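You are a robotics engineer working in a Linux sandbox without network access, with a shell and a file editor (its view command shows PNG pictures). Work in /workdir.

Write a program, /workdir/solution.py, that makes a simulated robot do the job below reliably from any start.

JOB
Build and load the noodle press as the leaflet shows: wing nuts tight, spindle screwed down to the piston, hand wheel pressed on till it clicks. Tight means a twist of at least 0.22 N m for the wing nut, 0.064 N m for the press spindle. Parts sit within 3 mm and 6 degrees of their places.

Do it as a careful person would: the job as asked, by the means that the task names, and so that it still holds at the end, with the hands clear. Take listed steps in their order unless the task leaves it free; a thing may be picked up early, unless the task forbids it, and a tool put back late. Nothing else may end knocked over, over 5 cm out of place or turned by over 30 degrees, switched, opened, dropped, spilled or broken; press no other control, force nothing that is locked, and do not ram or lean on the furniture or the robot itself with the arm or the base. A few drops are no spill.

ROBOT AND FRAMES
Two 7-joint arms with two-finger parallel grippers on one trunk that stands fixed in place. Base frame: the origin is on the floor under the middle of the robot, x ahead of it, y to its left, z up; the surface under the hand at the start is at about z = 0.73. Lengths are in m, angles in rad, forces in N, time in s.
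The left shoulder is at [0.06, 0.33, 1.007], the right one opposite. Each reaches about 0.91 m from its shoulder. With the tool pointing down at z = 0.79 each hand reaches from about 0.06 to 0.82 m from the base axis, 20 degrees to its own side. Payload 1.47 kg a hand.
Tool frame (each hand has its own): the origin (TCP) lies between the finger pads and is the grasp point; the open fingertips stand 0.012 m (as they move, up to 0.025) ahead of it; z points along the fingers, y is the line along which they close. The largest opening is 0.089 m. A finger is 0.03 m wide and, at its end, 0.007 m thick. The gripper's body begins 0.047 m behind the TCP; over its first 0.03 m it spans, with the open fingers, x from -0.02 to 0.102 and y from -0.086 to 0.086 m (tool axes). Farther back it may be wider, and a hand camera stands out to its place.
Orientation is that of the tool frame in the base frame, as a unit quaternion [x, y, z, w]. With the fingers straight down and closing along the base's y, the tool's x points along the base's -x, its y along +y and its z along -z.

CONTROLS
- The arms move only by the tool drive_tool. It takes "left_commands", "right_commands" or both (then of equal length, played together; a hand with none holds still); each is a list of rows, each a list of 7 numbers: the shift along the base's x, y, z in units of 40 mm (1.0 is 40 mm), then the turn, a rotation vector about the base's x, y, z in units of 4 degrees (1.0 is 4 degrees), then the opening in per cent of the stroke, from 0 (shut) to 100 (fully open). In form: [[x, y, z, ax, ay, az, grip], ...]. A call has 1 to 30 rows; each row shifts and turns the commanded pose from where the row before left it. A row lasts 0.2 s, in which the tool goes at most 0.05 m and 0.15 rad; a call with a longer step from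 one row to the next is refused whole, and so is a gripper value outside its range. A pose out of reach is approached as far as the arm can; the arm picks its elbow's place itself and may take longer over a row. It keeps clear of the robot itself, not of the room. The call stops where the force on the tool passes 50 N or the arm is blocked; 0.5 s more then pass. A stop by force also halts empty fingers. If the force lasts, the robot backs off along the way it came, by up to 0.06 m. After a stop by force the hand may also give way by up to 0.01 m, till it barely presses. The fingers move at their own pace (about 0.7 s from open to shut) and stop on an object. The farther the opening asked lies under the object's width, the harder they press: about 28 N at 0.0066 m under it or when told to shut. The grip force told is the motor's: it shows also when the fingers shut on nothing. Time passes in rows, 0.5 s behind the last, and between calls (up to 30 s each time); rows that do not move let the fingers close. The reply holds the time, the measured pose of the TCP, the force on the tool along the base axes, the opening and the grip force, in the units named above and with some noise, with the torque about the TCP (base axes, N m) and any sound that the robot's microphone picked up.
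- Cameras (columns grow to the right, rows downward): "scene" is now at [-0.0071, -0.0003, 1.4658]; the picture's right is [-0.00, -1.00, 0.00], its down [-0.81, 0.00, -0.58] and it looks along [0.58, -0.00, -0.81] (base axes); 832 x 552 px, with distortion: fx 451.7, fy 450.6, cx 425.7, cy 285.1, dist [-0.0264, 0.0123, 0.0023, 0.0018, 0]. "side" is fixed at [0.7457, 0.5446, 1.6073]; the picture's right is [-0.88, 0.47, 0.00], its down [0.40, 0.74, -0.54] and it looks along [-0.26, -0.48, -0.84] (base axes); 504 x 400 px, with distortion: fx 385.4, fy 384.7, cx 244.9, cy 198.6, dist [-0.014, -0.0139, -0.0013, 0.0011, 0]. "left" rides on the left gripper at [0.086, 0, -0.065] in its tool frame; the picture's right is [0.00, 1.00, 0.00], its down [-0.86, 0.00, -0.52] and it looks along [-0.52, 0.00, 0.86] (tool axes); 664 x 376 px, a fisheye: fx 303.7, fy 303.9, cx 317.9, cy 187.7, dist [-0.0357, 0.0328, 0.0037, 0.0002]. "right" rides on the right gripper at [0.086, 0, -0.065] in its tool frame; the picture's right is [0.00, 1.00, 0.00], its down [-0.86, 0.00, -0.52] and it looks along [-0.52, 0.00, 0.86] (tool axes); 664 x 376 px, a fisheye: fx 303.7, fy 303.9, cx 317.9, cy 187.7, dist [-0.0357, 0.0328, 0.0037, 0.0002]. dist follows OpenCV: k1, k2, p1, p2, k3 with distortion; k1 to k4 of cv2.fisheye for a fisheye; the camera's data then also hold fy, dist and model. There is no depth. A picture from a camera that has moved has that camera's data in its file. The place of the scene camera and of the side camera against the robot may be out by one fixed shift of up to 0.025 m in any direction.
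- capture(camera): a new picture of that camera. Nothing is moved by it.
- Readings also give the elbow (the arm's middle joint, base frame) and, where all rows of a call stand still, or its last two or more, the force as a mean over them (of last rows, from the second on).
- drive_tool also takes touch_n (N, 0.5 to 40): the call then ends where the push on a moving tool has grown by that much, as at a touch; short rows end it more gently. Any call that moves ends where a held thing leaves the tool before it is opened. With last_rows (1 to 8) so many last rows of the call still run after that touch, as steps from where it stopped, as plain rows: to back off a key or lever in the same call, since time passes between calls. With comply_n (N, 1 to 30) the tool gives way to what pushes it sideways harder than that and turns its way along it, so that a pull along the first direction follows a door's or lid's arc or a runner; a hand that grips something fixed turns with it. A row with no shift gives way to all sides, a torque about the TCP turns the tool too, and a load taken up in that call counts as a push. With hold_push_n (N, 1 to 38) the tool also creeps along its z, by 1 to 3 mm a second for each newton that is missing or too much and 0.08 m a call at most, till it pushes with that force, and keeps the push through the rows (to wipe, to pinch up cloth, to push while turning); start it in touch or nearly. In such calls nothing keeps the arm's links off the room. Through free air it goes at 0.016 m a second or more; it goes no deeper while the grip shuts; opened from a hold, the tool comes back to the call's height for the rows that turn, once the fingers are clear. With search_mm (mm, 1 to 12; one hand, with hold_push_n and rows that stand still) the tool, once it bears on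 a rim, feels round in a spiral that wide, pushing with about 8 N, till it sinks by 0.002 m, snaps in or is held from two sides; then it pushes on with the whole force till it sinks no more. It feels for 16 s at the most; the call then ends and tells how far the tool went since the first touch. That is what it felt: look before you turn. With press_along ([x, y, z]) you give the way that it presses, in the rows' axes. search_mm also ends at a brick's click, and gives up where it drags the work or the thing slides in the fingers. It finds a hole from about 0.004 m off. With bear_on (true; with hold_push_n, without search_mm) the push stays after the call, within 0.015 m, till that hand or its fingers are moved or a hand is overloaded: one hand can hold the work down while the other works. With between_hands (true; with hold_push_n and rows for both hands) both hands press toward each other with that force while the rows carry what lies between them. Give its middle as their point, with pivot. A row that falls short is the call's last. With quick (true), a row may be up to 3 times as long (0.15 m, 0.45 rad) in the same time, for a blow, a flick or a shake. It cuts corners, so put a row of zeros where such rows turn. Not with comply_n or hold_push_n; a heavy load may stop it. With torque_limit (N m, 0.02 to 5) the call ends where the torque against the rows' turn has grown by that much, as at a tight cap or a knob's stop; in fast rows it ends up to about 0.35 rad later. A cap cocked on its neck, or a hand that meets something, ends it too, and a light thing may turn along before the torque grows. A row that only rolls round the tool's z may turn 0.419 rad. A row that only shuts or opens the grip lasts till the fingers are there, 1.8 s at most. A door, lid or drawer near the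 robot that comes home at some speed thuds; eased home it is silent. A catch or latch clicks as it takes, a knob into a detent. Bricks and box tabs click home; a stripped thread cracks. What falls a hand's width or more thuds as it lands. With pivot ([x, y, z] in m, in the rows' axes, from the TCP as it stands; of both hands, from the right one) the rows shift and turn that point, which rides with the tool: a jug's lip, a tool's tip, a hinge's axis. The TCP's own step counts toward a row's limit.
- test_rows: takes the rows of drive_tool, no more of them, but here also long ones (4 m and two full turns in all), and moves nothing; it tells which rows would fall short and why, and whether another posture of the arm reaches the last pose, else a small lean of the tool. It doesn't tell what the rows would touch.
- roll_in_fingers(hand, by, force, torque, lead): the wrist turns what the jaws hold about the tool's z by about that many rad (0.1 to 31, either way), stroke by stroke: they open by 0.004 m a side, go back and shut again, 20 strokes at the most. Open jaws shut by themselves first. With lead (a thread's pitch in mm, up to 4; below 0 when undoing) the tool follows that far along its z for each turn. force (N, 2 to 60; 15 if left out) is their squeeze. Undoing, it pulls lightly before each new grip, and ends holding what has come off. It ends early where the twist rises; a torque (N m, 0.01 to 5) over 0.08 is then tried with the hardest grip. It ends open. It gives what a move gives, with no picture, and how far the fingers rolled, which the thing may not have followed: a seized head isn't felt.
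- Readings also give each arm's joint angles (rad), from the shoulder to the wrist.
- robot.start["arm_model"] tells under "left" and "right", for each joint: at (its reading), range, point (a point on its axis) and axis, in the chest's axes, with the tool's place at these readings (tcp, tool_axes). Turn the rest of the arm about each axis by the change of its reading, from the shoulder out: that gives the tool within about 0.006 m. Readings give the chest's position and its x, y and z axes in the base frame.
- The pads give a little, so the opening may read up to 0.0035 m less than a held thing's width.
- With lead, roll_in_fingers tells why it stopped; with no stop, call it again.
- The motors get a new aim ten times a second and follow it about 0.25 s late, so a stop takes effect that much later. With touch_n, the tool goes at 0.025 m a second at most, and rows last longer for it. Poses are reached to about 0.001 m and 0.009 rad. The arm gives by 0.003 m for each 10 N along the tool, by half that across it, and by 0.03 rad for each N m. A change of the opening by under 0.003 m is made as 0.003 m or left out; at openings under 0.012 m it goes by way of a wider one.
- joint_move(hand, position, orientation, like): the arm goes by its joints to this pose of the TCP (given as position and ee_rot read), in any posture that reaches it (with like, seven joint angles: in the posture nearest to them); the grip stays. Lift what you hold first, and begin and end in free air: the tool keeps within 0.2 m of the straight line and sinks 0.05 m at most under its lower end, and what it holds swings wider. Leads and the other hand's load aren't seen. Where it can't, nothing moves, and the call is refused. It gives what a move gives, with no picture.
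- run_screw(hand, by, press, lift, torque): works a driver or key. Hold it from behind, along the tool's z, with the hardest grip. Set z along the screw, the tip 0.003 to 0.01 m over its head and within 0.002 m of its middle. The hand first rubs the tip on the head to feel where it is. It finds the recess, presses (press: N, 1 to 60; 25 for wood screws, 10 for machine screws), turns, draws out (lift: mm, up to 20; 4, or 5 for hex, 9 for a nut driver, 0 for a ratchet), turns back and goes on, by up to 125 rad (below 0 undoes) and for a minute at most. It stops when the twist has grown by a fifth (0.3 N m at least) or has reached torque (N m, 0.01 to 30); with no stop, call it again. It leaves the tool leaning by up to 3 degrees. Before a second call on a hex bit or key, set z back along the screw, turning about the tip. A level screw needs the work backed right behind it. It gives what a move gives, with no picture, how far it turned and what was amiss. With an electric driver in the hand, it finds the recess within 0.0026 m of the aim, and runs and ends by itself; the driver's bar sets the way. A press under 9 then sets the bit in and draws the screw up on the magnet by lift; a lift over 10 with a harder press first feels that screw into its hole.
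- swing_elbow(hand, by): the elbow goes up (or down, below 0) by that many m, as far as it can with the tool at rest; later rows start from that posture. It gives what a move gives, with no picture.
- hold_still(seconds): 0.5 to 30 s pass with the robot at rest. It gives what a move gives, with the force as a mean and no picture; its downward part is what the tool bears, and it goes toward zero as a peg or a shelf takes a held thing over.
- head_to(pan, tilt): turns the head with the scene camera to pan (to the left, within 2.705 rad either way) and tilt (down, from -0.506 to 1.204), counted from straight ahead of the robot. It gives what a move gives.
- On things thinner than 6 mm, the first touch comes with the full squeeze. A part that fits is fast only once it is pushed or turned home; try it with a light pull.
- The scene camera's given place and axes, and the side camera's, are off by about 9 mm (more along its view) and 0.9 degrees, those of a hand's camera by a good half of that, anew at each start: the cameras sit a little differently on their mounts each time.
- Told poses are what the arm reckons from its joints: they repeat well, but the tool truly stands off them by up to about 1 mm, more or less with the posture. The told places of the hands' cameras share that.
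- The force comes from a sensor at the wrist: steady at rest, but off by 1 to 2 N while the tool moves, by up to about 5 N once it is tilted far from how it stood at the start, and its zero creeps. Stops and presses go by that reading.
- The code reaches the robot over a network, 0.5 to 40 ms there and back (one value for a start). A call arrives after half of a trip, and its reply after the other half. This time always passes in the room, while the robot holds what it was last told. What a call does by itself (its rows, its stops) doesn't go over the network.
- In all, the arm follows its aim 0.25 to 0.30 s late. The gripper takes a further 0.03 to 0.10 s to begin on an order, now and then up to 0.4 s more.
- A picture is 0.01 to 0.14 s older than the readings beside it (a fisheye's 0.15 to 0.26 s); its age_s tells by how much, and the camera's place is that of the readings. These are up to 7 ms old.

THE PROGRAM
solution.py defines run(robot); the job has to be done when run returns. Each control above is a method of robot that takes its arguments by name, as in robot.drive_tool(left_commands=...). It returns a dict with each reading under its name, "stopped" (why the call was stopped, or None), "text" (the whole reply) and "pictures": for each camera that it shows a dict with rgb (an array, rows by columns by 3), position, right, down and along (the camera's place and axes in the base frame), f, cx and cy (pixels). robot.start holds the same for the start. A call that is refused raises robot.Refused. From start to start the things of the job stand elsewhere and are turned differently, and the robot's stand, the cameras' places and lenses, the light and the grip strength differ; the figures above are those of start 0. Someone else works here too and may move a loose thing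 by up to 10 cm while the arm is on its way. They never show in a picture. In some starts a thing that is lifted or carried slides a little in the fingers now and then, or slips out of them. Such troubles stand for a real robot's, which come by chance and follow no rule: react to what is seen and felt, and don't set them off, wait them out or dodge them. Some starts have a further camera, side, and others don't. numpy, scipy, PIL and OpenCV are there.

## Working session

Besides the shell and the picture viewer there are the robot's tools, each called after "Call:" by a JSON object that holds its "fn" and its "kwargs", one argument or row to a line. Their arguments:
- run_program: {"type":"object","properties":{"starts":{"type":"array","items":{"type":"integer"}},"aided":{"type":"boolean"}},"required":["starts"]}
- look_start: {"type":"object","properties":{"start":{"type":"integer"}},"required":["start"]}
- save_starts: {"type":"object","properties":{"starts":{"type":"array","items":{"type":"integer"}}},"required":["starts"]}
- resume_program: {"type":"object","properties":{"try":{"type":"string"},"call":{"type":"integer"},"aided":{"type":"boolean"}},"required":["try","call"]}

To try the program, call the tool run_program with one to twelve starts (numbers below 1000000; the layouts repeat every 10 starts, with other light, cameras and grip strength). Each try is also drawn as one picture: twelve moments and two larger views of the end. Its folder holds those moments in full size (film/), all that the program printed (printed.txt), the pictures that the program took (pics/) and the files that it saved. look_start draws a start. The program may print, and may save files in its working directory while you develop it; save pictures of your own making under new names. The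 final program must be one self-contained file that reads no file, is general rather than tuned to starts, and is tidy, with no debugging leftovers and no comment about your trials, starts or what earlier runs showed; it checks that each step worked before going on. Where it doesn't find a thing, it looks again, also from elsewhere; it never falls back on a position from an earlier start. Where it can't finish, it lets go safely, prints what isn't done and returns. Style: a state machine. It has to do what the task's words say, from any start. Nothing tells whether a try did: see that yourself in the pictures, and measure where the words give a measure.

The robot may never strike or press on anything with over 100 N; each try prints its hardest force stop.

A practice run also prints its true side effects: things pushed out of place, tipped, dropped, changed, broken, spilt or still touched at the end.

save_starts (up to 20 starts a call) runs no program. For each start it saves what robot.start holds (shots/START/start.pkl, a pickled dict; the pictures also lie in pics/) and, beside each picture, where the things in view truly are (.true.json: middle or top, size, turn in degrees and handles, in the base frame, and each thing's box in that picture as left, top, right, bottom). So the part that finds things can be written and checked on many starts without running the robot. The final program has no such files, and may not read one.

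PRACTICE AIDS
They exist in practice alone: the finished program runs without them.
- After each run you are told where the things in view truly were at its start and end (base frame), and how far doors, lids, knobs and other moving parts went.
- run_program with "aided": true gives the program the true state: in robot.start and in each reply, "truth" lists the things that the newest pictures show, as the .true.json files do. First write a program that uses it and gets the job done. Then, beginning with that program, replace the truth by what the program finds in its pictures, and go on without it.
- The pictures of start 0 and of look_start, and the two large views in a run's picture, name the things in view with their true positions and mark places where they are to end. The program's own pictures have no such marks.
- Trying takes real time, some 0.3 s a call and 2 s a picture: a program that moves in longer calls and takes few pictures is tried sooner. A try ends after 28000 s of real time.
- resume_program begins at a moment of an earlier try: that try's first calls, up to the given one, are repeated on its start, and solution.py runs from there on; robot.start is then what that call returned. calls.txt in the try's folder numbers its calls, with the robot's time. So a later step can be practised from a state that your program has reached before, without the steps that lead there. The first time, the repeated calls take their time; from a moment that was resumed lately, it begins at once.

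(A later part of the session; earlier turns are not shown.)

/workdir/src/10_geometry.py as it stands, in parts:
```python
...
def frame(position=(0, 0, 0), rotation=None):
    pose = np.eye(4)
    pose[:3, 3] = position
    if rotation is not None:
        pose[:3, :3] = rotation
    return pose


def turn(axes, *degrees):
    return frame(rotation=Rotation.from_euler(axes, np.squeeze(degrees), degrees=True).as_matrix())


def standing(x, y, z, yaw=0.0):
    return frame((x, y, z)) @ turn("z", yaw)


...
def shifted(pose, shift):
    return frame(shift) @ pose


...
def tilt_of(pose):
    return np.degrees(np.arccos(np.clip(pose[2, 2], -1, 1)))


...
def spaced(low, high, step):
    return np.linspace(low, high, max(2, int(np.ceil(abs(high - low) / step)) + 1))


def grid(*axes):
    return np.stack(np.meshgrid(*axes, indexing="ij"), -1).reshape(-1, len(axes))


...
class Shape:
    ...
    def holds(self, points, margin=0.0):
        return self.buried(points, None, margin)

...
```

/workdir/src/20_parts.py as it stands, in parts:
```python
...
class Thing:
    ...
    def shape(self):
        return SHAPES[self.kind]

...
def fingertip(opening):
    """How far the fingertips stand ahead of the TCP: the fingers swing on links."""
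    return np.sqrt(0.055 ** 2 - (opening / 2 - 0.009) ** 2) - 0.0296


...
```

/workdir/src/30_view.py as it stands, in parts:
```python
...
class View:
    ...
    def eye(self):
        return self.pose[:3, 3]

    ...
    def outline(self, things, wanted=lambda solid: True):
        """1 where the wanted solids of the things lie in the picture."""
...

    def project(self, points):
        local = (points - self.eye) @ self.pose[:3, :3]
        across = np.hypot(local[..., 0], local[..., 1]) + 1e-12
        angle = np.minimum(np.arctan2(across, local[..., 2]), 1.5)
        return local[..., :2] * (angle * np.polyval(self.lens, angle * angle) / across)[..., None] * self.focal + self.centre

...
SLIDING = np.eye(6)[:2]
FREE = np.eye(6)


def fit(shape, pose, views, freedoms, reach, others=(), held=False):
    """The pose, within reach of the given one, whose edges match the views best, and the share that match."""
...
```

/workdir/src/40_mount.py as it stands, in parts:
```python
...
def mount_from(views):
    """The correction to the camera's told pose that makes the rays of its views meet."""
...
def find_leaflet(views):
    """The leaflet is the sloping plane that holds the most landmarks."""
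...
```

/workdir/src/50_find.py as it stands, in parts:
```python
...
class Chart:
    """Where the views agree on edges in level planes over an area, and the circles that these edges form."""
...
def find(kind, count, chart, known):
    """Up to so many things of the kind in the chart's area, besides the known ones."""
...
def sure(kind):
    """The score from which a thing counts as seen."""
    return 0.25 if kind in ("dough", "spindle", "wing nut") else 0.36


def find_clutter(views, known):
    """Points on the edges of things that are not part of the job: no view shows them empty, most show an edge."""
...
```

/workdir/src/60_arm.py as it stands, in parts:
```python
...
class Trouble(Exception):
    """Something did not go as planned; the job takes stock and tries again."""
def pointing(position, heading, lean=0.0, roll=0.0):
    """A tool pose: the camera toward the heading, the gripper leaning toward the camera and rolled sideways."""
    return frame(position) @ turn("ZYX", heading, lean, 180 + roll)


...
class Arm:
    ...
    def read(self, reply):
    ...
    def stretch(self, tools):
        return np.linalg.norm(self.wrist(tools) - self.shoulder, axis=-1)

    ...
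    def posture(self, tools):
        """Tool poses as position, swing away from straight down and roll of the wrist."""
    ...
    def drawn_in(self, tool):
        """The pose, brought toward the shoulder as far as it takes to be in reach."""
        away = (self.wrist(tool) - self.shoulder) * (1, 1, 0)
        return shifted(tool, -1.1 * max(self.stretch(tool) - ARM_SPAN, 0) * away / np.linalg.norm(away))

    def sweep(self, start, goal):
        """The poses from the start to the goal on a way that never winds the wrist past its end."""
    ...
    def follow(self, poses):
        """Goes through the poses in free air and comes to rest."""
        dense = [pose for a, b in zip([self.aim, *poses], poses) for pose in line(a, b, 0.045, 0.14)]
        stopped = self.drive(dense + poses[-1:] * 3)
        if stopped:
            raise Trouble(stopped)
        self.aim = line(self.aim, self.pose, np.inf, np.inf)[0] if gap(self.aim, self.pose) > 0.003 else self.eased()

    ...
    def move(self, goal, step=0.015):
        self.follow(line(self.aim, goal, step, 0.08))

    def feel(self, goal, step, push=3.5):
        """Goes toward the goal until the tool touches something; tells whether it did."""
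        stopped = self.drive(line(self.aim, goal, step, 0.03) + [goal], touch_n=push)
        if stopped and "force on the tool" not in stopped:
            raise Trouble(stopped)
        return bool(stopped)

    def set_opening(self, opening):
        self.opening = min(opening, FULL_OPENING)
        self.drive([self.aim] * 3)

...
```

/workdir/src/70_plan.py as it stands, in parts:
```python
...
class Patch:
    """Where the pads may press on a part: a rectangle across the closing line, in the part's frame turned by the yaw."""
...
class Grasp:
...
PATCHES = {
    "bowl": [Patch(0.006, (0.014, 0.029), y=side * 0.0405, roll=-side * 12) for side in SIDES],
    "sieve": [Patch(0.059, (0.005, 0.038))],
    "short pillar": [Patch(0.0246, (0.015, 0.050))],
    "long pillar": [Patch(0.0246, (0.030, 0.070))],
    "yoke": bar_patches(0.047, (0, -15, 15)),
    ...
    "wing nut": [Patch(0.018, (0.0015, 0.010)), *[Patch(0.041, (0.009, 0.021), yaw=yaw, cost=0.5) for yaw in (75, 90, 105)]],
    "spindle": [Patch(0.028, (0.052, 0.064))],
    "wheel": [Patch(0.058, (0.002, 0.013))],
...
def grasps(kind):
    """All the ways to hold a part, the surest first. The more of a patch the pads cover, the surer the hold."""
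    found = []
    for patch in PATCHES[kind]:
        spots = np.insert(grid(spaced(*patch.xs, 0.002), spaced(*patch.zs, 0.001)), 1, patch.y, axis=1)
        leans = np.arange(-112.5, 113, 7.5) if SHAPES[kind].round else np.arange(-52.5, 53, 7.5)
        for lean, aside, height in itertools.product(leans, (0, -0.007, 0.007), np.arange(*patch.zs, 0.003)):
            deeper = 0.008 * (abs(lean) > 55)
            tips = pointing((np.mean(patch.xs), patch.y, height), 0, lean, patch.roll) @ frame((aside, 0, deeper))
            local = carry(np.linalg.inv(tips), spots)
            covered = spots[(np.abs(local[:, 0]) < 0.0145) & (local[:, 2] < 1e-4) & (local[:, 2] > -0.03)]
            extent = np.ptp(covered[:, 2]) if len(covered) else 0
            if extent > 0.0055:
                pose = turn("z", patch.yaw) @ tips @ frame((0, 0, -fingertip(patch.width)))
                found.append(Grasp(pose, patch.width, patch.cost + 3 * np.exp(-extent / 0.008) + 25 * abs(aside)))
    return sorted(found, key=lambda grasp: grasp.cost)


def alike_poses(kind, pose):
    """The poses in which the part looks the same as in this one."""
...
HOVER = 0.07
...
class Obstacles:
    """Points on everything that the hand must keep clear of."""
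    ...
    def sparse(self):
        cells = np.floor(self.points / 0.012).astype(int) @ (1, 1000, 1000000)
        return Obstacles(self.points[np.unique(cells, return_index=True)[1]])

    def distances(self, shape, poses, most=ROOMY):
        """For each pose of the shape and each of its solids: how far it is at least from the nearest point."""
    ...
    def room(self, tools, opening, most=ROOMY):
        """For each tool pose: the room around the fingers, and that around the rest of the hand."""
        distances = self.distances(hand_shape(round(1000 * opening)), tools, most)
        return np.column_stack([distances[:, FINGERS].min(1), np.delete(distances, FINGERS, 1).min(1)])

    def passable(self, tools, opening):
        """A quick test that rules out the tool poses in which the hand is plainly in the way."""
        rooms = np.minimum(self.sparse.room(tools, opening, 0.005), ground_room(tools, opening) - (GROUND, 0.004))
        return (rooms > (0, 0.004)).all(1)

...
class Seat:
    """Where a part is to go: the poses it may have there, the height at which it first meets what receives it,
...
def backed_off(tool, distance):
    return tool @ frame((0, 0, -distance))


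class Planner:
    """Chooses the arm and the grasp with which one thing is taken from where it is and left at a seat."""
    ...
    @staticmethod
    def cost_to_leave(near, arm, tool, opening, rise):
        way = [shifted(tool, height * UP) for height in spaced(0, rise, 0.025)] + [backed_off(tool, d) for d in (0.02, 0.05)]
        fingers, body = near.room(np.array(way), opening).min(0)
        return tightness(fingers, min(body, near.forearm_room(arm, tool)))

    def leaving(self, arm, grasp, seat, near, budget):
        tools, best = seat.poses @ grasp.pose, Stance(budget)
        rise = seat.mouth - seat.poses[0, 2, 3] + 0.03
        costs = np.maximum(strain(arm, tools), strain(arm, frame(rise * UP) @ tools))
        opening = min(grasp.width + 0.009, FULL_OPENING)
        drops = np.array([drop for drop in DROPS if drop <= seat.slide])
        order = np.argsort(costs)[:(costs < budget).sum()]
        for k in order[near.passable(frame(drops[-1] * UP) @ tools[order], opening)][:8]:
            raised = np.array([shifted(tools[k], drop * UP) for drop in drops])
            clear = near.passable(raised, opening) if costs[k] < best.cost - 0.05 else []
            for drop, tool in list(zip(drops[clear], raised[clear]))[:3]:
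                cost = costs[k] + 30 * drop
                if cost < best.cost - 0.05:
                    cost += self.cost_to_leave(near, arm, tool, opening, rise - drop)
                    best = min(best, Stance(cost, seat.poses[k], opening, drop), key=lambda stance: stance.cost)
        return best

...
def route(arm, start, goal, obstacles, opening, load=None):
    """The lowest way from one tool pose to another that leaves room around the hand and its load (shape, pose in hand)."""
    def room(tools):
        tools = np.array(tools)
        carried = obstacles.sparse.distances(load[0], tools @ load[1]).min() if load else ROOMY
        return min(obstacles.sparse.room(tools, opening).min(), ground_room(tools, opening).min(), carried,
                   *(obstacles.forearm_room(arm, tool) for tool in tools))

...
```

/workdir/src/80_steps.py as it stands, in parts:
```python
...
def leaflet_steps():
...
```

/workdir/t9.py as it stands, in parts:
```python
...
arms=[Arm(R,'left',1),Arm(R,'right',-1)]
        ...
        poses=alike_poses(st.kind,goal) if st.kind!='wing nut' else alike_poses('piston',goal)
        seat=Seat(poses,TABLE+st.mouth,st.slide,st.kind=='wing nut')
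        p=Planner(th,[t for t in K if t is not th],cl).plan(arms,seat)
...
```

```bash
cd /workdir && python3 - <<'EOF'
s=open('/workdir/src/70_plan.py').read()
s=s.replace('''    def cost_to_leave(near, arm, tool, opening, rise):
        way = [shifted(tool, height * UP) for height in spaced(0, rise, 0.025)] + [backed_off(tool, d) for d in (0.02, 0.05)]
        fingers, body = near.room(np.array(way), opening).min(0)
''','''    def cost_to_leave(near, arm, tool, width, opening, rise):
        down = np.array([shifted(tool, height * UP) for height in spaced(0, rise, 0.025)])
        away = np.array([backed_off(tool, distance) for distance in (0, 0.02, 0.05)])
        fingers, body = np.vstack([near.room(down, width), near.room(away, opening)]).min(0)
''')
s=s.replace("self.cost_to_leave(near, arm, tool, opening, rise - drop)","self.cost_to_leave(near, arm, tool, grasp.width, opening, rise - drop)")
s=s.replace("near.passable(frame(drops[-1] * UP) @ tools[order], opening)","near.passable(frame(drops[-1] * UP) @ tools[order], grasp.width)").replace("near.passable(raised, opening)","near.passable(raised, grasp.width)")
s=s.replace('''"spindle": [Patch(0.028, (0.052, 0.064))]''','''"spindle": [Patch(0.028, (0.052, 0.064)), Patch(0.012, (0.020, 0.048), cost=1.0)]''')
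s=s.replace('''            if extent > 0.0055:
                pose = turn("z", patch.yaw) @ tips @ frame((0, 0, -fingertip(patch.width)))
                found.append(Grasp(pose, patch.width, patch.cost + 3 * np.exp(-extent / 0.008) + 25 * abs(aside)))
''','''            pose = turn("z", patch.yaw) @ tips @ frame((0, 0, -fingertip(patch.width)))
            if extent > 0.0055 and itself.room(pose[None], patch.width + 0.005).min() > 0.0005:
                found.append(Grasp(pose, patch.width, patch.cost + 3 * np.exp(-extent / 0.008) + 25 * abs(aside)))
''').replace('''    found = []
    for patch in PATCHES''','''    found, itself = [], Obstacles(SHAPES[kind].skin)
    for patch in PATCHES''')
open('/workdir/src/70_plan.py','w').write(s)
s=open('/workdir/src/30_view.py').read()
s=s.replace('''FREE = np.eye(6)
''','''UPRIGHT = np.eye(6)[[0, 1, 2, 5]]
FREE = np.eye(6)
''')
open('/workdir/src/30_view.py','w').write(s)
EOF
cat > src/90_job.py <<'EOF'
# ---------------------------------------------------------------- the job

STOCK = {"base": 1, "stand": 1, "yoke": 1, "bridge": 1, "bowl": 1, "sieve": 1, "brass die": 1, "copper die": 1,
         "black die": 1, "wheel": 1, "seal": 1, "barrel": 1, "long pillar": 2, "short pillar": 2, "piston": 1,
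         "dough": 1, "wing nut": 2, "spindle": 1}

# For the left hand, mirrored for the right one: x, y, heading and lean.
LOOKOUTS = [(0.40, 0.22, -160, -10), (0.45, 0.0, -160, -10), (0.62, 0.02, -170, 0), (0.66, 0.28, -150, 0),
            (0.60, 0.15, -90, 0), (0.68, 0.02, -20, -30), (0.72, 0.28, 0, -30), (0.42, 0.22, 0, -25),
            (0.55, 0.32, 80, 0), (0.60, 0.50, 80, 0)]
LOOKOUT_HEIGHT = 0.98
PARKING = (0.30, 0.50, 1.10)
SPIRAL = [radius * np.array([np.cos(angle), np.sin(angle), 0])
          for radius, count in ((0, 1), (0.001, 6), (0.002, 12)) for angle in np.arange(count) * 2 * np.pi / count]
SQUEEZE = {"seal": 0.003, "dough": 0.002}
PATIENCE = 6


class Job:
    """A state machine: each state is a method that returns the next one."""

    def __init__(self, robot):
        self.robot = robot
        self.arms = [Arm(robot, "left", 1), Arm(robot, "right", -1)]
        self.steps = leaflet_steps()
        self.things, self.clutter = [], np.zeros((0, 3))
        self.done = 0
        self.failures, self.shunned = 0, []
        self.plan, self.held, self.views = None, None, []

    def run(self, state=None):
        state = state or self.survey
        while state:
            try:
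                state = state()
            except (Trouble, self.robot.Refused) as trouble:
                print(f"{self.step.kind}: {trouble}")
                self.failures += 1
                state = self.recover if self.failures < PATIENCE else self.give_up

    # What is known

    @property
    def step(self):
        return self.steps[self.done]

    @property
    def placed(self):
        return [step.thing for step in self.steps[:self.done]]

    def named(self, kind):
        return next(thing for thing in self.things if thing.kind == kind)

    def besides(self, thing):
        return [other for other in self.things if other is not thing]

    def obstacles(self, thing=None):
        return Obstacles(np.vstack([other.skin for other in self.besides(thing)]))

    def seat_of(self, step):
        base = self.named("base").pose
        place = base @ frame((step.x, step.y, step.z))
        if step.receiver != "base":
            place[:2, 3] = self.named(step.receiver).pose[:2, 3]
        poses = alike_poses("piston" if step.kind == "wing nut" else step.kind, place)
        return Seat(poses, base[2, 3] + step.mouth, step.slide, upright_hand=step.kind == "wing nut")

    # Moving about

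    def travel(self, arm, goal):
        load = (self.plan.thing.shape, self.held) if self.held is not None and arm is self.plan.arm else None
        opening = arm.width if load else max(arm.width, arm.opening)
        arm.follow(route(arm, arm.aim, goal, self.obstacles(self.plan.thing if load else None), opening, load))

    def parking(self, arm):
        return pointing(np.multiply(PARKING, (1, arm.side, 1)), 30 * arm.side)

    def make_room_for(self, arm):
        for other in self.arms:
            if other is not arm and gap(other.aim, self.parking(other)) > 0.02:
                self.travel(other, self.parking(other))

    # States

    def survey(self):
        """Looks the table over with both hands, learns how their cameras sit and finds every part."""
        views = []
        self.arms[1].follow(self.arms[1].sweep(self.arms[1].aim, pointing((0.30, -0.50, 1.10), 160)))
        for arm in self.arms:
            own = []
            for x, y, heading, lean in LOOKOUTS:
                arm.follow(arm.sweep(arm.aim, pointing((x, y * arm.side, LOOKOUT_HEIGHT), heading * arm.side, lean)))
                own.append(arm.look())
            arm.follow(arm.sweep(arm.aim, self.parking(arm)))
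            arm.mount = mount_from(own)
            for view in own:
                view.pose = view.told @ arm.mount
            views += own
        self.things = [find_leaflet(views)]
        chart = Chart(views, WORK_AREA)
        for kind, count in STOCK.items():
            self.things += find(kind, count, chart, self.things)
        self.clutter = find_clutter(views, self.things)
        return self.choose

    def choose(self):
        """Plans the next move: a part to its seat, or first to a spot where it can be taken better."""
        if self.done == len(self.steps):
            return self.finish
        loose = [thing for thing in self.things if thing.kind == self.step.kind and thing not in self.placed]
        if not loose:
            raise Trouble("the part is not to be seen")
        seat = self.seat_of(self.step)
        thing = min(loose, key=lambda thing: gap(thing.pose, seat.poses[0]))
        lifted = thing.skin + 0.012 * UP
        burdens = [other for other in self.besides(thing) if other.kind in PATCHES and other not in self.placed
                   and other.holds(lifted, 0.001).any()]
        planner = Planner(burdens[0] if burdens else thing, self.besides(burdens[0] if burdens else thing), self.clutter)
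        self.plan = None if burdens else planner.plan(self.arms, seat, self.shunned, 3.0)
        self.direct = bool(self.plan)
        self.plan = self.plan or self.staging(planner)
        if not self.plan:
            raise Trouble("no grasp reaches the part")
        return self.approach

    def staging(self, planner):
        """A plan that sets the thing down on a free spot well within the reach of both hands."""
        thing = planner.thing
        spots = grid(spaced(0.33, 0.62, 0.02), spaced(-0.34, 0.34, 0.02), [TABLE])
        free = cKDTree(np.vstack([planner.others.sparse.points, self.clutter])[:, :2]).query(spots[:, :2])[0]
        far = np.max([np.linalg.norm(spots - arm.shoulder, axis=1) for arm in self.arms], 0)
        costs = np.maximum(far - 0.66, 0) + 0.1 * np.linalg.norm(spots - thing.middle, axis=1) - 2 * np.minimum(free, 0.11)
        resting = frame((0, 0, 0.005)) @ turn("y", 80) if thing.kind == "spindle" else np.eye(4)
        resting[:2, 3] -= carry(resting, thing.shape.middle)[:2]
        for _ in range(6):
            spot = spots[costs.argmin()]
            costs[np.linalg.norm(spots - spot, axis=1) < 0.07] = np.inf
            poses = np.array([standing(*spot, yaw) @ resting for yaw in range(0, 360, 15)])
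            poses = poses[planner.others.sparse.distances(thing.shape, poses).min(1) > 0.02]
            plan = len(poses) and planner.plan(self.arms, Seat(poses, TABLE + 0.002), self.shunned)
            if plan:
                return plan
        return None

    def approach(self):
        """Brings the open hand near the part and looks whether it still stands there."""
        plan, arm, thing = self.plan, self.plan.arm, self.plan.thing
        self.make_room_for(arm)
        arm.opening = plan.take.opening
        self.travel(arm, backed_off(plan.take.part @ plan.grasp.pose, HOVER))
        self.views = [arm.look()]
        seen = fitted(thing, self.views, self.things, 0.005)
        if seen.score < 0.8 * sure(thing.kind):
            raise Trouble("the part is no longer where it was")
        self.shift_take(seen)
        return self.take

    def shift_take(self, seen):
        """Carries the planned grasp over to where the part has just been seen."""
        thing, take = self.plan.thing, self.plan.take
        take.part = seen.pose @ np.linalg.inv(thing.pose) @ take.part
        thing.pose = seen.pose

    def take(self):
        """Puts the fingers around the part, measures it between them and shuts them."""
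        plan, arm, thing = self.plan, self.plan.arm, self.plan.thing
        tool = plan.take.part @ plan.grasp.pose
        arm.move(backed_off(tool, 0.045))
        if arm.feel(tool, 0.005):
            raise Trouble("the hand met something on its way to the part")
        arm.follow([tool])
        self.views.append(arm.look())
        floor, upright = thing.pose[2, 3], tilt_of(thing.pose) < 5
        seen = fitted(thing, self.views, self.things, 0.003, UPRIGHT if upright else FREE)
        if seen.score < 0.8 * sure(thing.kind):
            raise Trouble("the part is not between the fingers")
        self.shift_take(seen)
        tool = plan.take.part @ plan.grasp.pose
        tool[2, 3] += (floor - seen.pose[2, 3]) * upright
        if gap(tool, arm.pose) > 0.001:
            arm.move(tool)
        arm.set_opening(plan.grasp.width - SQUEEZE.get(thing.kind, 1.0))
        if abs(arm.width - plan.grasp.width) > 0.005:
            raise Trouble("the fingers did not shut on the part")
        self.held = np.linalg.inv(arm.pose) @ plan.take.part
        self.held[1, 3] = np.linalg.inv(plan.grasp.pose)[1, 3]
        return self.carry

    def carry(self):
        """Lifts the part and brings it over its seat, looking first from the side and then from straight above."""
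        plan, arm = self.plan, self.plan.arm
        arm.move(arm.drawn_in(shifted(arm.aim, 0.035 * UP)), 0.008)
        over = shifted(plan.leave.part, (plan.seat.mouth + 0.03 - plan.leave.part[2, 3]) * UP) @ np.linalg.inv(self.held)
        aside = -0.03 * over[:3, 0] * (1, 1, 0) / np.linalg.norm(over[:2, 0])
        self.views = []
        for tool in [arm.drawn_in(shifted(over, aside + 0.015 * UP)), over] if self.direct else [over]:
            self.travel(arm, tool)
            self.views.append(arm.look())
        return self.align

    def align(self):
        """Measures how the part sits in the fingers and where its seat is, with the same camera."""
        plan, arm, view = self.plan, self.plan.arm, self.views[-1]
        freedoms = np.kron(np.eye(2), view.tool[:3, :3].T)
        pose, score = fit(plan.thing.shape, view.tool @ self.held, [view], freedoms, 0.004, held=True)
        self.measured = np.linalg.inv(view.tool) @ pose, score
        self.held[1, 3] = self.measured[0][1, 3]
        if self.direct:
            for view in self.views:
                view.hide(Thing(plan.thing.kind, view.tool @ self.held))
            self.measure_press()
            seat = self.seat_of(self.step)
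            plan.leave.part = seat.poses[np.argmax([np.trace(pose.T @ plan.leave.part) for pose in seat.poses * ROTATION])]
            plan.seat = seat
        return self.insert

    def measure_press(self):
        """Finds the base anew, with all that stands on it, and then the part that receives the next one."""
        base, known = self.named("base"), self.besides(self.plan.thing)
        seen = fitted(base, self.views, known, 0.005, UPRIGHT)
        if seen.score < 0.8 * sure("base"):
            raise Trouble("the base is no longer where it was")
        change = seen.pose @ np.linalg.inv(base.pose)
        for thing in (base, *self.placed):
            thing.pose = change @ thing.pose
        if self.step.receiver != "base":
            receiver = self.named(self.step.receiver)
            seen = fitted(receiver, self.views, known, 0.002, SLIDING)
            if seen.score > 0.6 * sure(receiver.kind):
                receiver.pose = seen.pose

    def insert(self):
        """Lowers the part by feel; where it stands on the rim of its seat, it is tried a little to the side."""
        plan, arm = self.plan, self.plan.arm
        seated = plan.leave.part @ np.linalg.inv(self.held)
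        mouth = plan.seat.mouth - plan.leave.part[2, 3]
        last = plan.leave.drop or -0.003
        for offset in SPIRAL:
            def at(height):
                return shifted(seated, offset + height * UP)
            arm.move(at(max(mouth, last) + 0.004))
            touched = arm.feel(at(max(mouth - 0.006, last)), 0.001)
            if not touched and mouth - 0.006 > last + 0.01:
                touched = arm.feel(at(last + 0.007), 0.004)
            if not touched and mouth - 0.006 > last:
                touched = arm.feel(at(last), 0.001)
            self.height = (arm.pose @ self.held)[2, 3] - plan.leave.part[2, 3]
            if not touched or self.height < max(plan.leave.drop + 0.003, mouth - 0.005):
                return self.release
        raise Trouble("the part does not go into its seat")

    def release(self):
        """Lets go, draws the hand back and looks whether the part sits where it should."""
        plan, arm, thing = self.plan, self.plan.arm, self.plan.thing
        thing.pose = arm.pose @ self.held
        thing.pose = frame((*thing.pose[:2, 3], plan.leave.part[2, 3]), plan.leave.part[:3, :3])
        arm.set_opening(plan.leave.opening)
        self.held = None
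        arm.move(backed_off(arm.aim, 0.05), 0.008)
        self.views = [arm.look()]
        return self.check

    def check(self):
        thing = self.plan.thing
        seen = fitted(thing, self.views, self.things, 0.003)
        if seen.score > 0.6 * sure(thing.kind):
            thing.pose = seen.pose
        if self.direct:
            self.step.thing = thing
            self.done += 1
            self.failures, self.shunned = 0, []
        return self.choose

    def recover(self):
        return self.give_up

    def give_up(self):
        print("Not done:", ", ".join(step.kind for step in self.steps[self.done:]))

    def finish(self):
        for arm in self.arms:
            self.travel(arm, self.parking(arm))


ROTATION = np.pad(np.ones((3, 3)), (0, 1))


def run(robot):
    Job(robot).run()
EOF
python3 - <<'EOF'
s=open('/workdir/src/30_view.py').read()
s=s.replace('''    def project(self, points):''','''    def hide(self, thing):
        self.open_sky = self.open_sky * (1 - self.outline([thing]))

    def project(self, points):''')
open('/workdir/src/30_view.py','w').write(s)
EOF
cat > devtail.py <<'EOF'


# ================= DEV
import pickle, time, traceback, os
np.set_printoptions(precision=2, suppress=True, linewidth=200)
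LOG = open('log.txt', 'w', buffering=1)
def log(*a): print(*a, file=LOG)
class Proxy:
    def __init__(s, r, n=0): s.r = r; s.n = n; s.start = r.start; s.Refused = r.Refused; s.t = 0
    def __getattr__(s, name):
        if name.startswith('__'): raise AttributeError(name)
        f = getattr(s.r, name)
        def call(**k):
            s.n += 1
            try: r = f(**k)
            except s.Refused as e: log(f'  #{s.n} {name} REFUSED', e); raise
            h = k.get('hand') or ('left' if 'left_commands' in k else 'right')
            if name == 'capture': log(f'  #{s.n} capture')
            elif name == 'test_rows': log(f'  #{s.n} test', r['text'][:300].replace('\n', ' '))
            else:
                s.t = r['time']
                extra = [l for l in r['text'].split('\n') if not l.startswith(('left_', 'right_', 'time', 'chest', 'head', 'stopped'))]
                o = {a: b for a, b in k.items() if not a.endswith('commands')}
                log(f"  #{s.n} t{r['time']:.0f} {'' if name == 'drive_tool' else name} {h[0]} n{len(k.get(h + '_commands', []))} {o or ''}", r[h + '_position'], 'F', r.get(h + '_mean force', r[h + '_contact_force']), 'T', r[h + '_torque'], 'w', r[h + '_width'], r[h + '_finger_force'], 'q7', r[h + '_joint angles'][6], (r['stopped'] or '')[:70], *extra)
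            return r
        return call
LOOKS = []
_look = Arm.look
def look(self):
    v = _look(self); v.n = self.robot.n
    LOOKS.append(dict(n=v.n, arm=self.name, tool=v.tool, opening=v.opening, mount=self.mount, state=getattr(JOB, 'now', ''), kind=JOB.plan and JOB.plan.thing.kind, held=None if JOB.held is None else JOB.held.copy(), things=[(t.kind, t.pose.copy()) for t in JOB.things]))
    return v
Arm.look = look
_fitted = fitted
def fitted(thing, views, known, reach, freedoms=None):
    r = _fitted(thing, views, known, reach, freedoms)
    if JOB.now not in ('survey', 'search'): log(f'    fit {thing.kind} {r.score:.2f} d', (r.pose[:3, 3] - thing.pose[:3, 3]) * 1e3, 'rot', Rotation.from_matrix(r.pose[:3, :3] @ thing.pose[:3, :3].T).as_rotvec(degrees=True), 'at', r.pose[:3, 3].round(4).tolist())
    return r
def desc(arm, t):
    p = arm.posture(t); return f"sw{np.degrees(np.linalg.norm(p[3:6])):.0f} r{np.degrees(p[6]):.0f} s{arm.stretch(t):.3f}"
def snapshot(job):
    return dict(things=[(t.kind, t.pose) for t in job.things], clutter=job.clutter, done=job.done, placed=[job.things.index(t) for t in job.placed], mounts=[a.mount for a in job.arms], aims=[a.aim for a in job.arms], openings=[a.opening for a in job.arms], n=job.robot.n)
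def restore(job, d):
    job.things = [Thing(k, p) for k, p in d['things']]; job.clutter = d['clutter']; job.done = d['done']
    for s, i in zip(job.steps, d['placed']): s.thing = job.things[i]
    for a, m, aim, o in zip(job.arms, d['mounts'], d['aims'], d['openings']): a.mount, a.aim, a.opening = m, aim, o
    job.robot.n = d['n']
SNAPS = []
def wrap(name):
    f = getattr(Job, name)
    def g(self):
        self.now = name; t0 = time.process_time()
        if name == 'choose':
            SNAPS.append(snapshot(self)); save()
            if self.done >= STOP: return self.finish
        log(f'{name} [{self.done}] {self.step.kind if self.done < len(self.steps) else ""} #{self.robot.n}')
        try: r = f(self)
        except Trouble as e: log('  TROUBLE', e); raise
        if name == 'choose' and self.plan and self.done < len(self.steps):
            p = self.plan; G = p.grasp.pose; tip = carry(G, (0, 0, fingertip(p.grasp.width)))
            log(f"  PLAN {p.thing.kind} direct {self.direct} {p.arm.name} cost {p.cost:.1f} ({p.grasp.cost:.1f} {p.take.cost:.1f} {p.leave.cost:.1f}) w {p.grasp.width} lean {np.degrees(np.arctan2(-G[0,2],-G[2,2])):.0f} tip {(tip*1e3).round()} drop {p.leave.drop} | {desc(p.arm,p.take.part@G)} | {desc(p.arm,p.leave.part@G)} cpu {time.process_time()-t0:.1f}")
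        if name == 'align':
            m, sc = self.measured; log(f'    inhand {sc:.2f} d', (m[:3, 3] - self.held[:3, 3]) * 1e3, 'rot', Rotation.from_matrix(m[:3, :3] @ self.held[:3, :3].T).as_rotvec(degrees=True), 'y', ((m - np.linalg.inv(self.plan.grasp.pose))[1, 3] * 1e3).round(2))
        if name == 'insert': log(f'    height {self.height*1e3:.1f} drop {self.plan.leave.drop*1e3}')
        if name == 'survey': log('  found', [(t.kind, round(t.score, 2)) for t in self.things], f'cpu {time.process_time()-t0:.1f}')
        return r
    g.__name__ = name
    setattr(Job, name, g)
for _n in STATES:
    if hasattr(Job, _n): wrap(_n)
def save(): pickle.dump(dict(snaps=SNAPS, looks=LOOKS), open('dev.pkl', 'wb'))
def run(robot):
    global JOB
    JOB = job = Job(Proxy(robot)); job.now = ''
    try:
        state = None
        if RESUME:
            ds = [d for f in RESUME for d in pickle.load(open(f'/workdir/runs/{f}/dev.pkl', 'rb'))['snaps']]
            d = min(ds, key=lambda d: sum(np.abs(a.pose - aim).sum() for a, aim in zip(job.arms, d['aims'])))
            restore(job, d); state = job.choose
        EXPERIMENT(job) if EXPERIMENT else job.run(state)
    except Exception:
        traceback.print_exc(file=LOG); print(traceback.format_exc()[-600:])
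    save(); print('done', job.done, 't', job.robot.t, 'cpu', round(time.process_time()))
EOF
cat > build.sh <<'EOF'
#!/bin/bash
# build.sh final  |  build.sh "python settings" [experiment.py]
cd /workdir
if [ "$1" = final ]; then cat src/*.py > solution.py; else
{ cat src/*.py; echo; echo "STOP=99; RESUME=None; EXPERIMENT=None; STATES='survey choose approach take carry align insert release check recover search give_up finish fasten_nut start_spindle fasten_spindle press_wheel regrip inspect'.split()"; echo "$1"; cat devtail.py; [ -n "$2" ] && cat "$2"; } > solution.py; fi
python3 -c "import ast;ast.parse(open('solution.py').read())"
EOF
chmod +x build.sh; ./build.sh "STOP=15"; sed -i 's/seat=Seat/seat=Seat/' t9.py; timeout 300 python3 t9.py 1 | cut -c1-150
```

```text
layout 1
 bowl         l cost 0.7 (0.7 0.0 0.0) lean -0 tip [  0. -40.  17.] drop 0.0 | sw12 r-54 s0.351 | sw12 r-51 s0.476 0.3s
 copper die   r cost 1.2 (0.8 0.0 0.3) lean -7 tip [ 0.  0. 13.] drop 0.0 | sw7 r-3 s0.416 | sw7 r-73 s0.534 0.1s
 black die    l cost 1.2 (0.8 0.0 0.3) lean -7 tip [ 0.  0. 13.] drop 0.0 | sw7 r-7 s0.492 | sw7 r76 s0.562 0.2s
 sieve        r cost 0.9 (0.7 0.0 0.2) lean -0 tip [ 0.  0. 26.] drop 0.0 | sw0 r-1 s0.454 | sw0 r-1 s0.532 2.1s
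 short pillar r cost 1.7 (0.1 0.2 1.5) lean -30 tip [ 0.  0. 18.] drop 0.014 | sw30 r-1 s0.360 | sw30 r-29 s0.472 34.2s
 short pillar r cost 1.7 (0.1 0.2 1.5) lean -30 tip [ 0.  0. 18.] drop 0.014 | sw30 r1 s0.454 | sw30 r-29 s0.376 36.0s
 yoke         r cost 2.5 (1.2 1.0 0.3) lean -22 tip [47.  0.  8.] drop 0.003 | sw22 r78 s0.604 | sw22 r64 s0.506 1.6s
 brass die    l cost 0.9 (0.8 0.0 0.1) lean -0 tip [ 0.  0. 13.] drop 0.003 | sw0 r1 s0.450 | sw0 r4 s0.557 0.1s
 seal         r cost 1.4 (0.9 0.0 0.5) lean -0 tip [ 0.  0. -1.] drop 0.014 | sw0 r-6 s0.582 | sw0 r-1 s0.536 0.4s
 barrel       l cost 0.1 (0.1 0.0 0.0) lean -0 tip [ 0.  0. 21.] drop 0.0 | sw0 r-11 s0.571 | sw0 r4 s0.561 0.3s
 dough        l cost 1.6 (0.3 0.0 1.3) lean -0 tip [ 0.  0. 28.] drop 0.04 | sw0 r-2 s0.596 | sw0 r4 s0.560 2.8s
 piston       l cost 1.1 (0.5 0.0 0.6) lean -7 tip [ 0.  0. 10.] drop 0.01 | sw7 r-0 s0.380 | sw7 r-43 s0.538 1.8s
 long pillar  l cost 0.9 (0.1 0.0 0.8) lean -0 tip [ 0.  0. 39.] drop 0.0 | sw0 r0 s0.590 | sw0 r-4 s0.517 12.5s
 long pillar  l cost 1.0 (0.1 0.0 0.9) lean -15 tip [ 0.  0. 39.] drop 0.0 | sw15 r-1 s0.580 | sw15 r12 s0.549 7.6s
 bridge       r cost 3.8 (2.1 1.6 0.1) lean -22 tip [-34.   0.  11.] drop 0.0 | sw25 r73 s0.604 | sw25 r67 s0.437 0.9s
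 wing nut     r cost 1.6 (1.0 0.1 0.4) lean -0 tip [0. 0. 2.] drop 0.0 | sw0 r84 s0.295 | sw0 r7 s0.605 0.1s
 wing nut     r cost 1.3 (1.0 0.0 0.3) lean -0 tip [0. 0. 2.] drop 0.0 | sw0 r-72 s0.354 | sw0 r-7 s0.512 0.0s
 spindle      l cost 2.6 (1.0 1.2 0.4) lean 45 tip [ 5.  0. 47.] drop 0.0 | sw59 r-30 s0.564 | sw45 r76 s0.581 0.9s
 wheel        r cost 0.8 (0.8 0.0 0.0) lean -0 tip [0. 0. 2.] drop 0.0 | sw0 r47 s0.459 | sw0 r-1 s0.566 0.1s
```

```bash
cd /workdir && ls -la && wc -l src/*.py devtail.py && cat build.sh
```

```text
total 220
drwxr-xr-x  8 agent agent  4096 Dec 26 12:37 .
drwxr-xr-x 22 root  root   4096 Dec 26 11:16 ..
-rw-r--r--  1 agent agent  1890 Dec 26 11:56 body.py
-rwxr-xr-x  1 agent agent   525 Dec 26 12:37 build.sh
-rw-r--r--  1 agent agent  2666 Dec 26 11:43 cal0.py
-rw-r--r--  1 agent agent  1040 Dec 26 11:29 cam.py
-rw-r--r--  1 agent agent  3341 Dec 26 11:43 dev.py
-rw-r--r--  1 agent agent  5354 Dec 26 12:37 devtail.py
-rw-r--r--  1 agent agent   407 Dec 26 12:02 meas0.py
-rw-r--r--  1 agent agent  1541 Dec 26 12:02 meas1.py
-rw-r--r--  1 agent agent  1254 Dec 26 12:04 meas2.py
-rw-r--r--  1 agent agent  5415 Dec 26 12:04 meas3.py
-rw-r--r--  1 agent agent   512 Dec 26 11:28 mont.py
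drwxr-xr-x  2 agent agent  4096 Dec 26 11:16 pics
-rw-r--r--  1 agent agent   626 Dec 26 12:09 prep.py
drwxr-xr-x 16 agent agent  4096 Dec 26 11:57 runs
drwxr-xr-x 22 agent agent  4096 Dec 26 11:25 shots
-rw-r--r--  1 agent agent 82639 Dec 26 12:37 solution.py
drwxr-xr-x  2 agent agent  4096 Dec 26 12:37 src
drwxr-xr-x  3 agent agent  4096 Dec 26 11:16 start0
-rw-r--r--  1 agent agent   784 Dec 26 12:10 t1.py
-rw-r--r--  1 agent agent   874 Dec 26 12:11 t2.py
-rw-r--r--  1 agent agent   539 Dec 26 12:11 t3.py
-rw-r--r--  1 agent agent   538 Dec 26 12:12 t3b.py
-rw-r--r--  1 agent agent  1678 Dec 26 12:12 t4.py
-rw-r--r--  1 agent agent   888 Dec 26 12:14 t5.py
-rw-r--r--  1 agent agent  1057 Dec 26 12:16 t6.py
-rw-r--r--  1 agent agent   775 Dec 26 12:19 t7.py
-rw-r--r--  1 agent agent   483 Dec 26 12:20 t8.py
-rw-r--r--  1 agent agent  1360 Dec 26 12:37 t9.py
drwxr-xr-x  2 agent agent  4096 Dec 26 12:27 tmp
-rw-r--r--  1 agent agent  1992 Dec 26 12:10 vis.py
   12 src/00_head.py
  236 src/10_geometry.py
  130 src/20_parts.py
  178 src/30_view.py
   66 src/40_mount.py
  203 src/50_find.py
  141 src/60_arm.py
  292 src/70_plan.py
   48 src/80_steps.py
  289 src/90_job.py
   84 devtail.py
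 1679 total
#!/bin/bash
# build.sh final  |  build.sh "python settings" [experiment.py]
cd /workdir
if [ "$1" = final ]; then cat src/*.py > solution.py; else
{ cat src/*.py; echo; echo "STOP=99; RESUME=None; EXPERIMENT=None; STATES='survey choose approach take carry align insert release check recover search give_up finish fasten_nut start_spindle fasten_spindle press_wheel regrip inspect'.split()"; echo "$1"; cat devtail.py; [ -n "$2" ] && cat "$2"; } > solution.py; fi
python3 -c "import ast;ast.parse(open('solution.py').read())"
```

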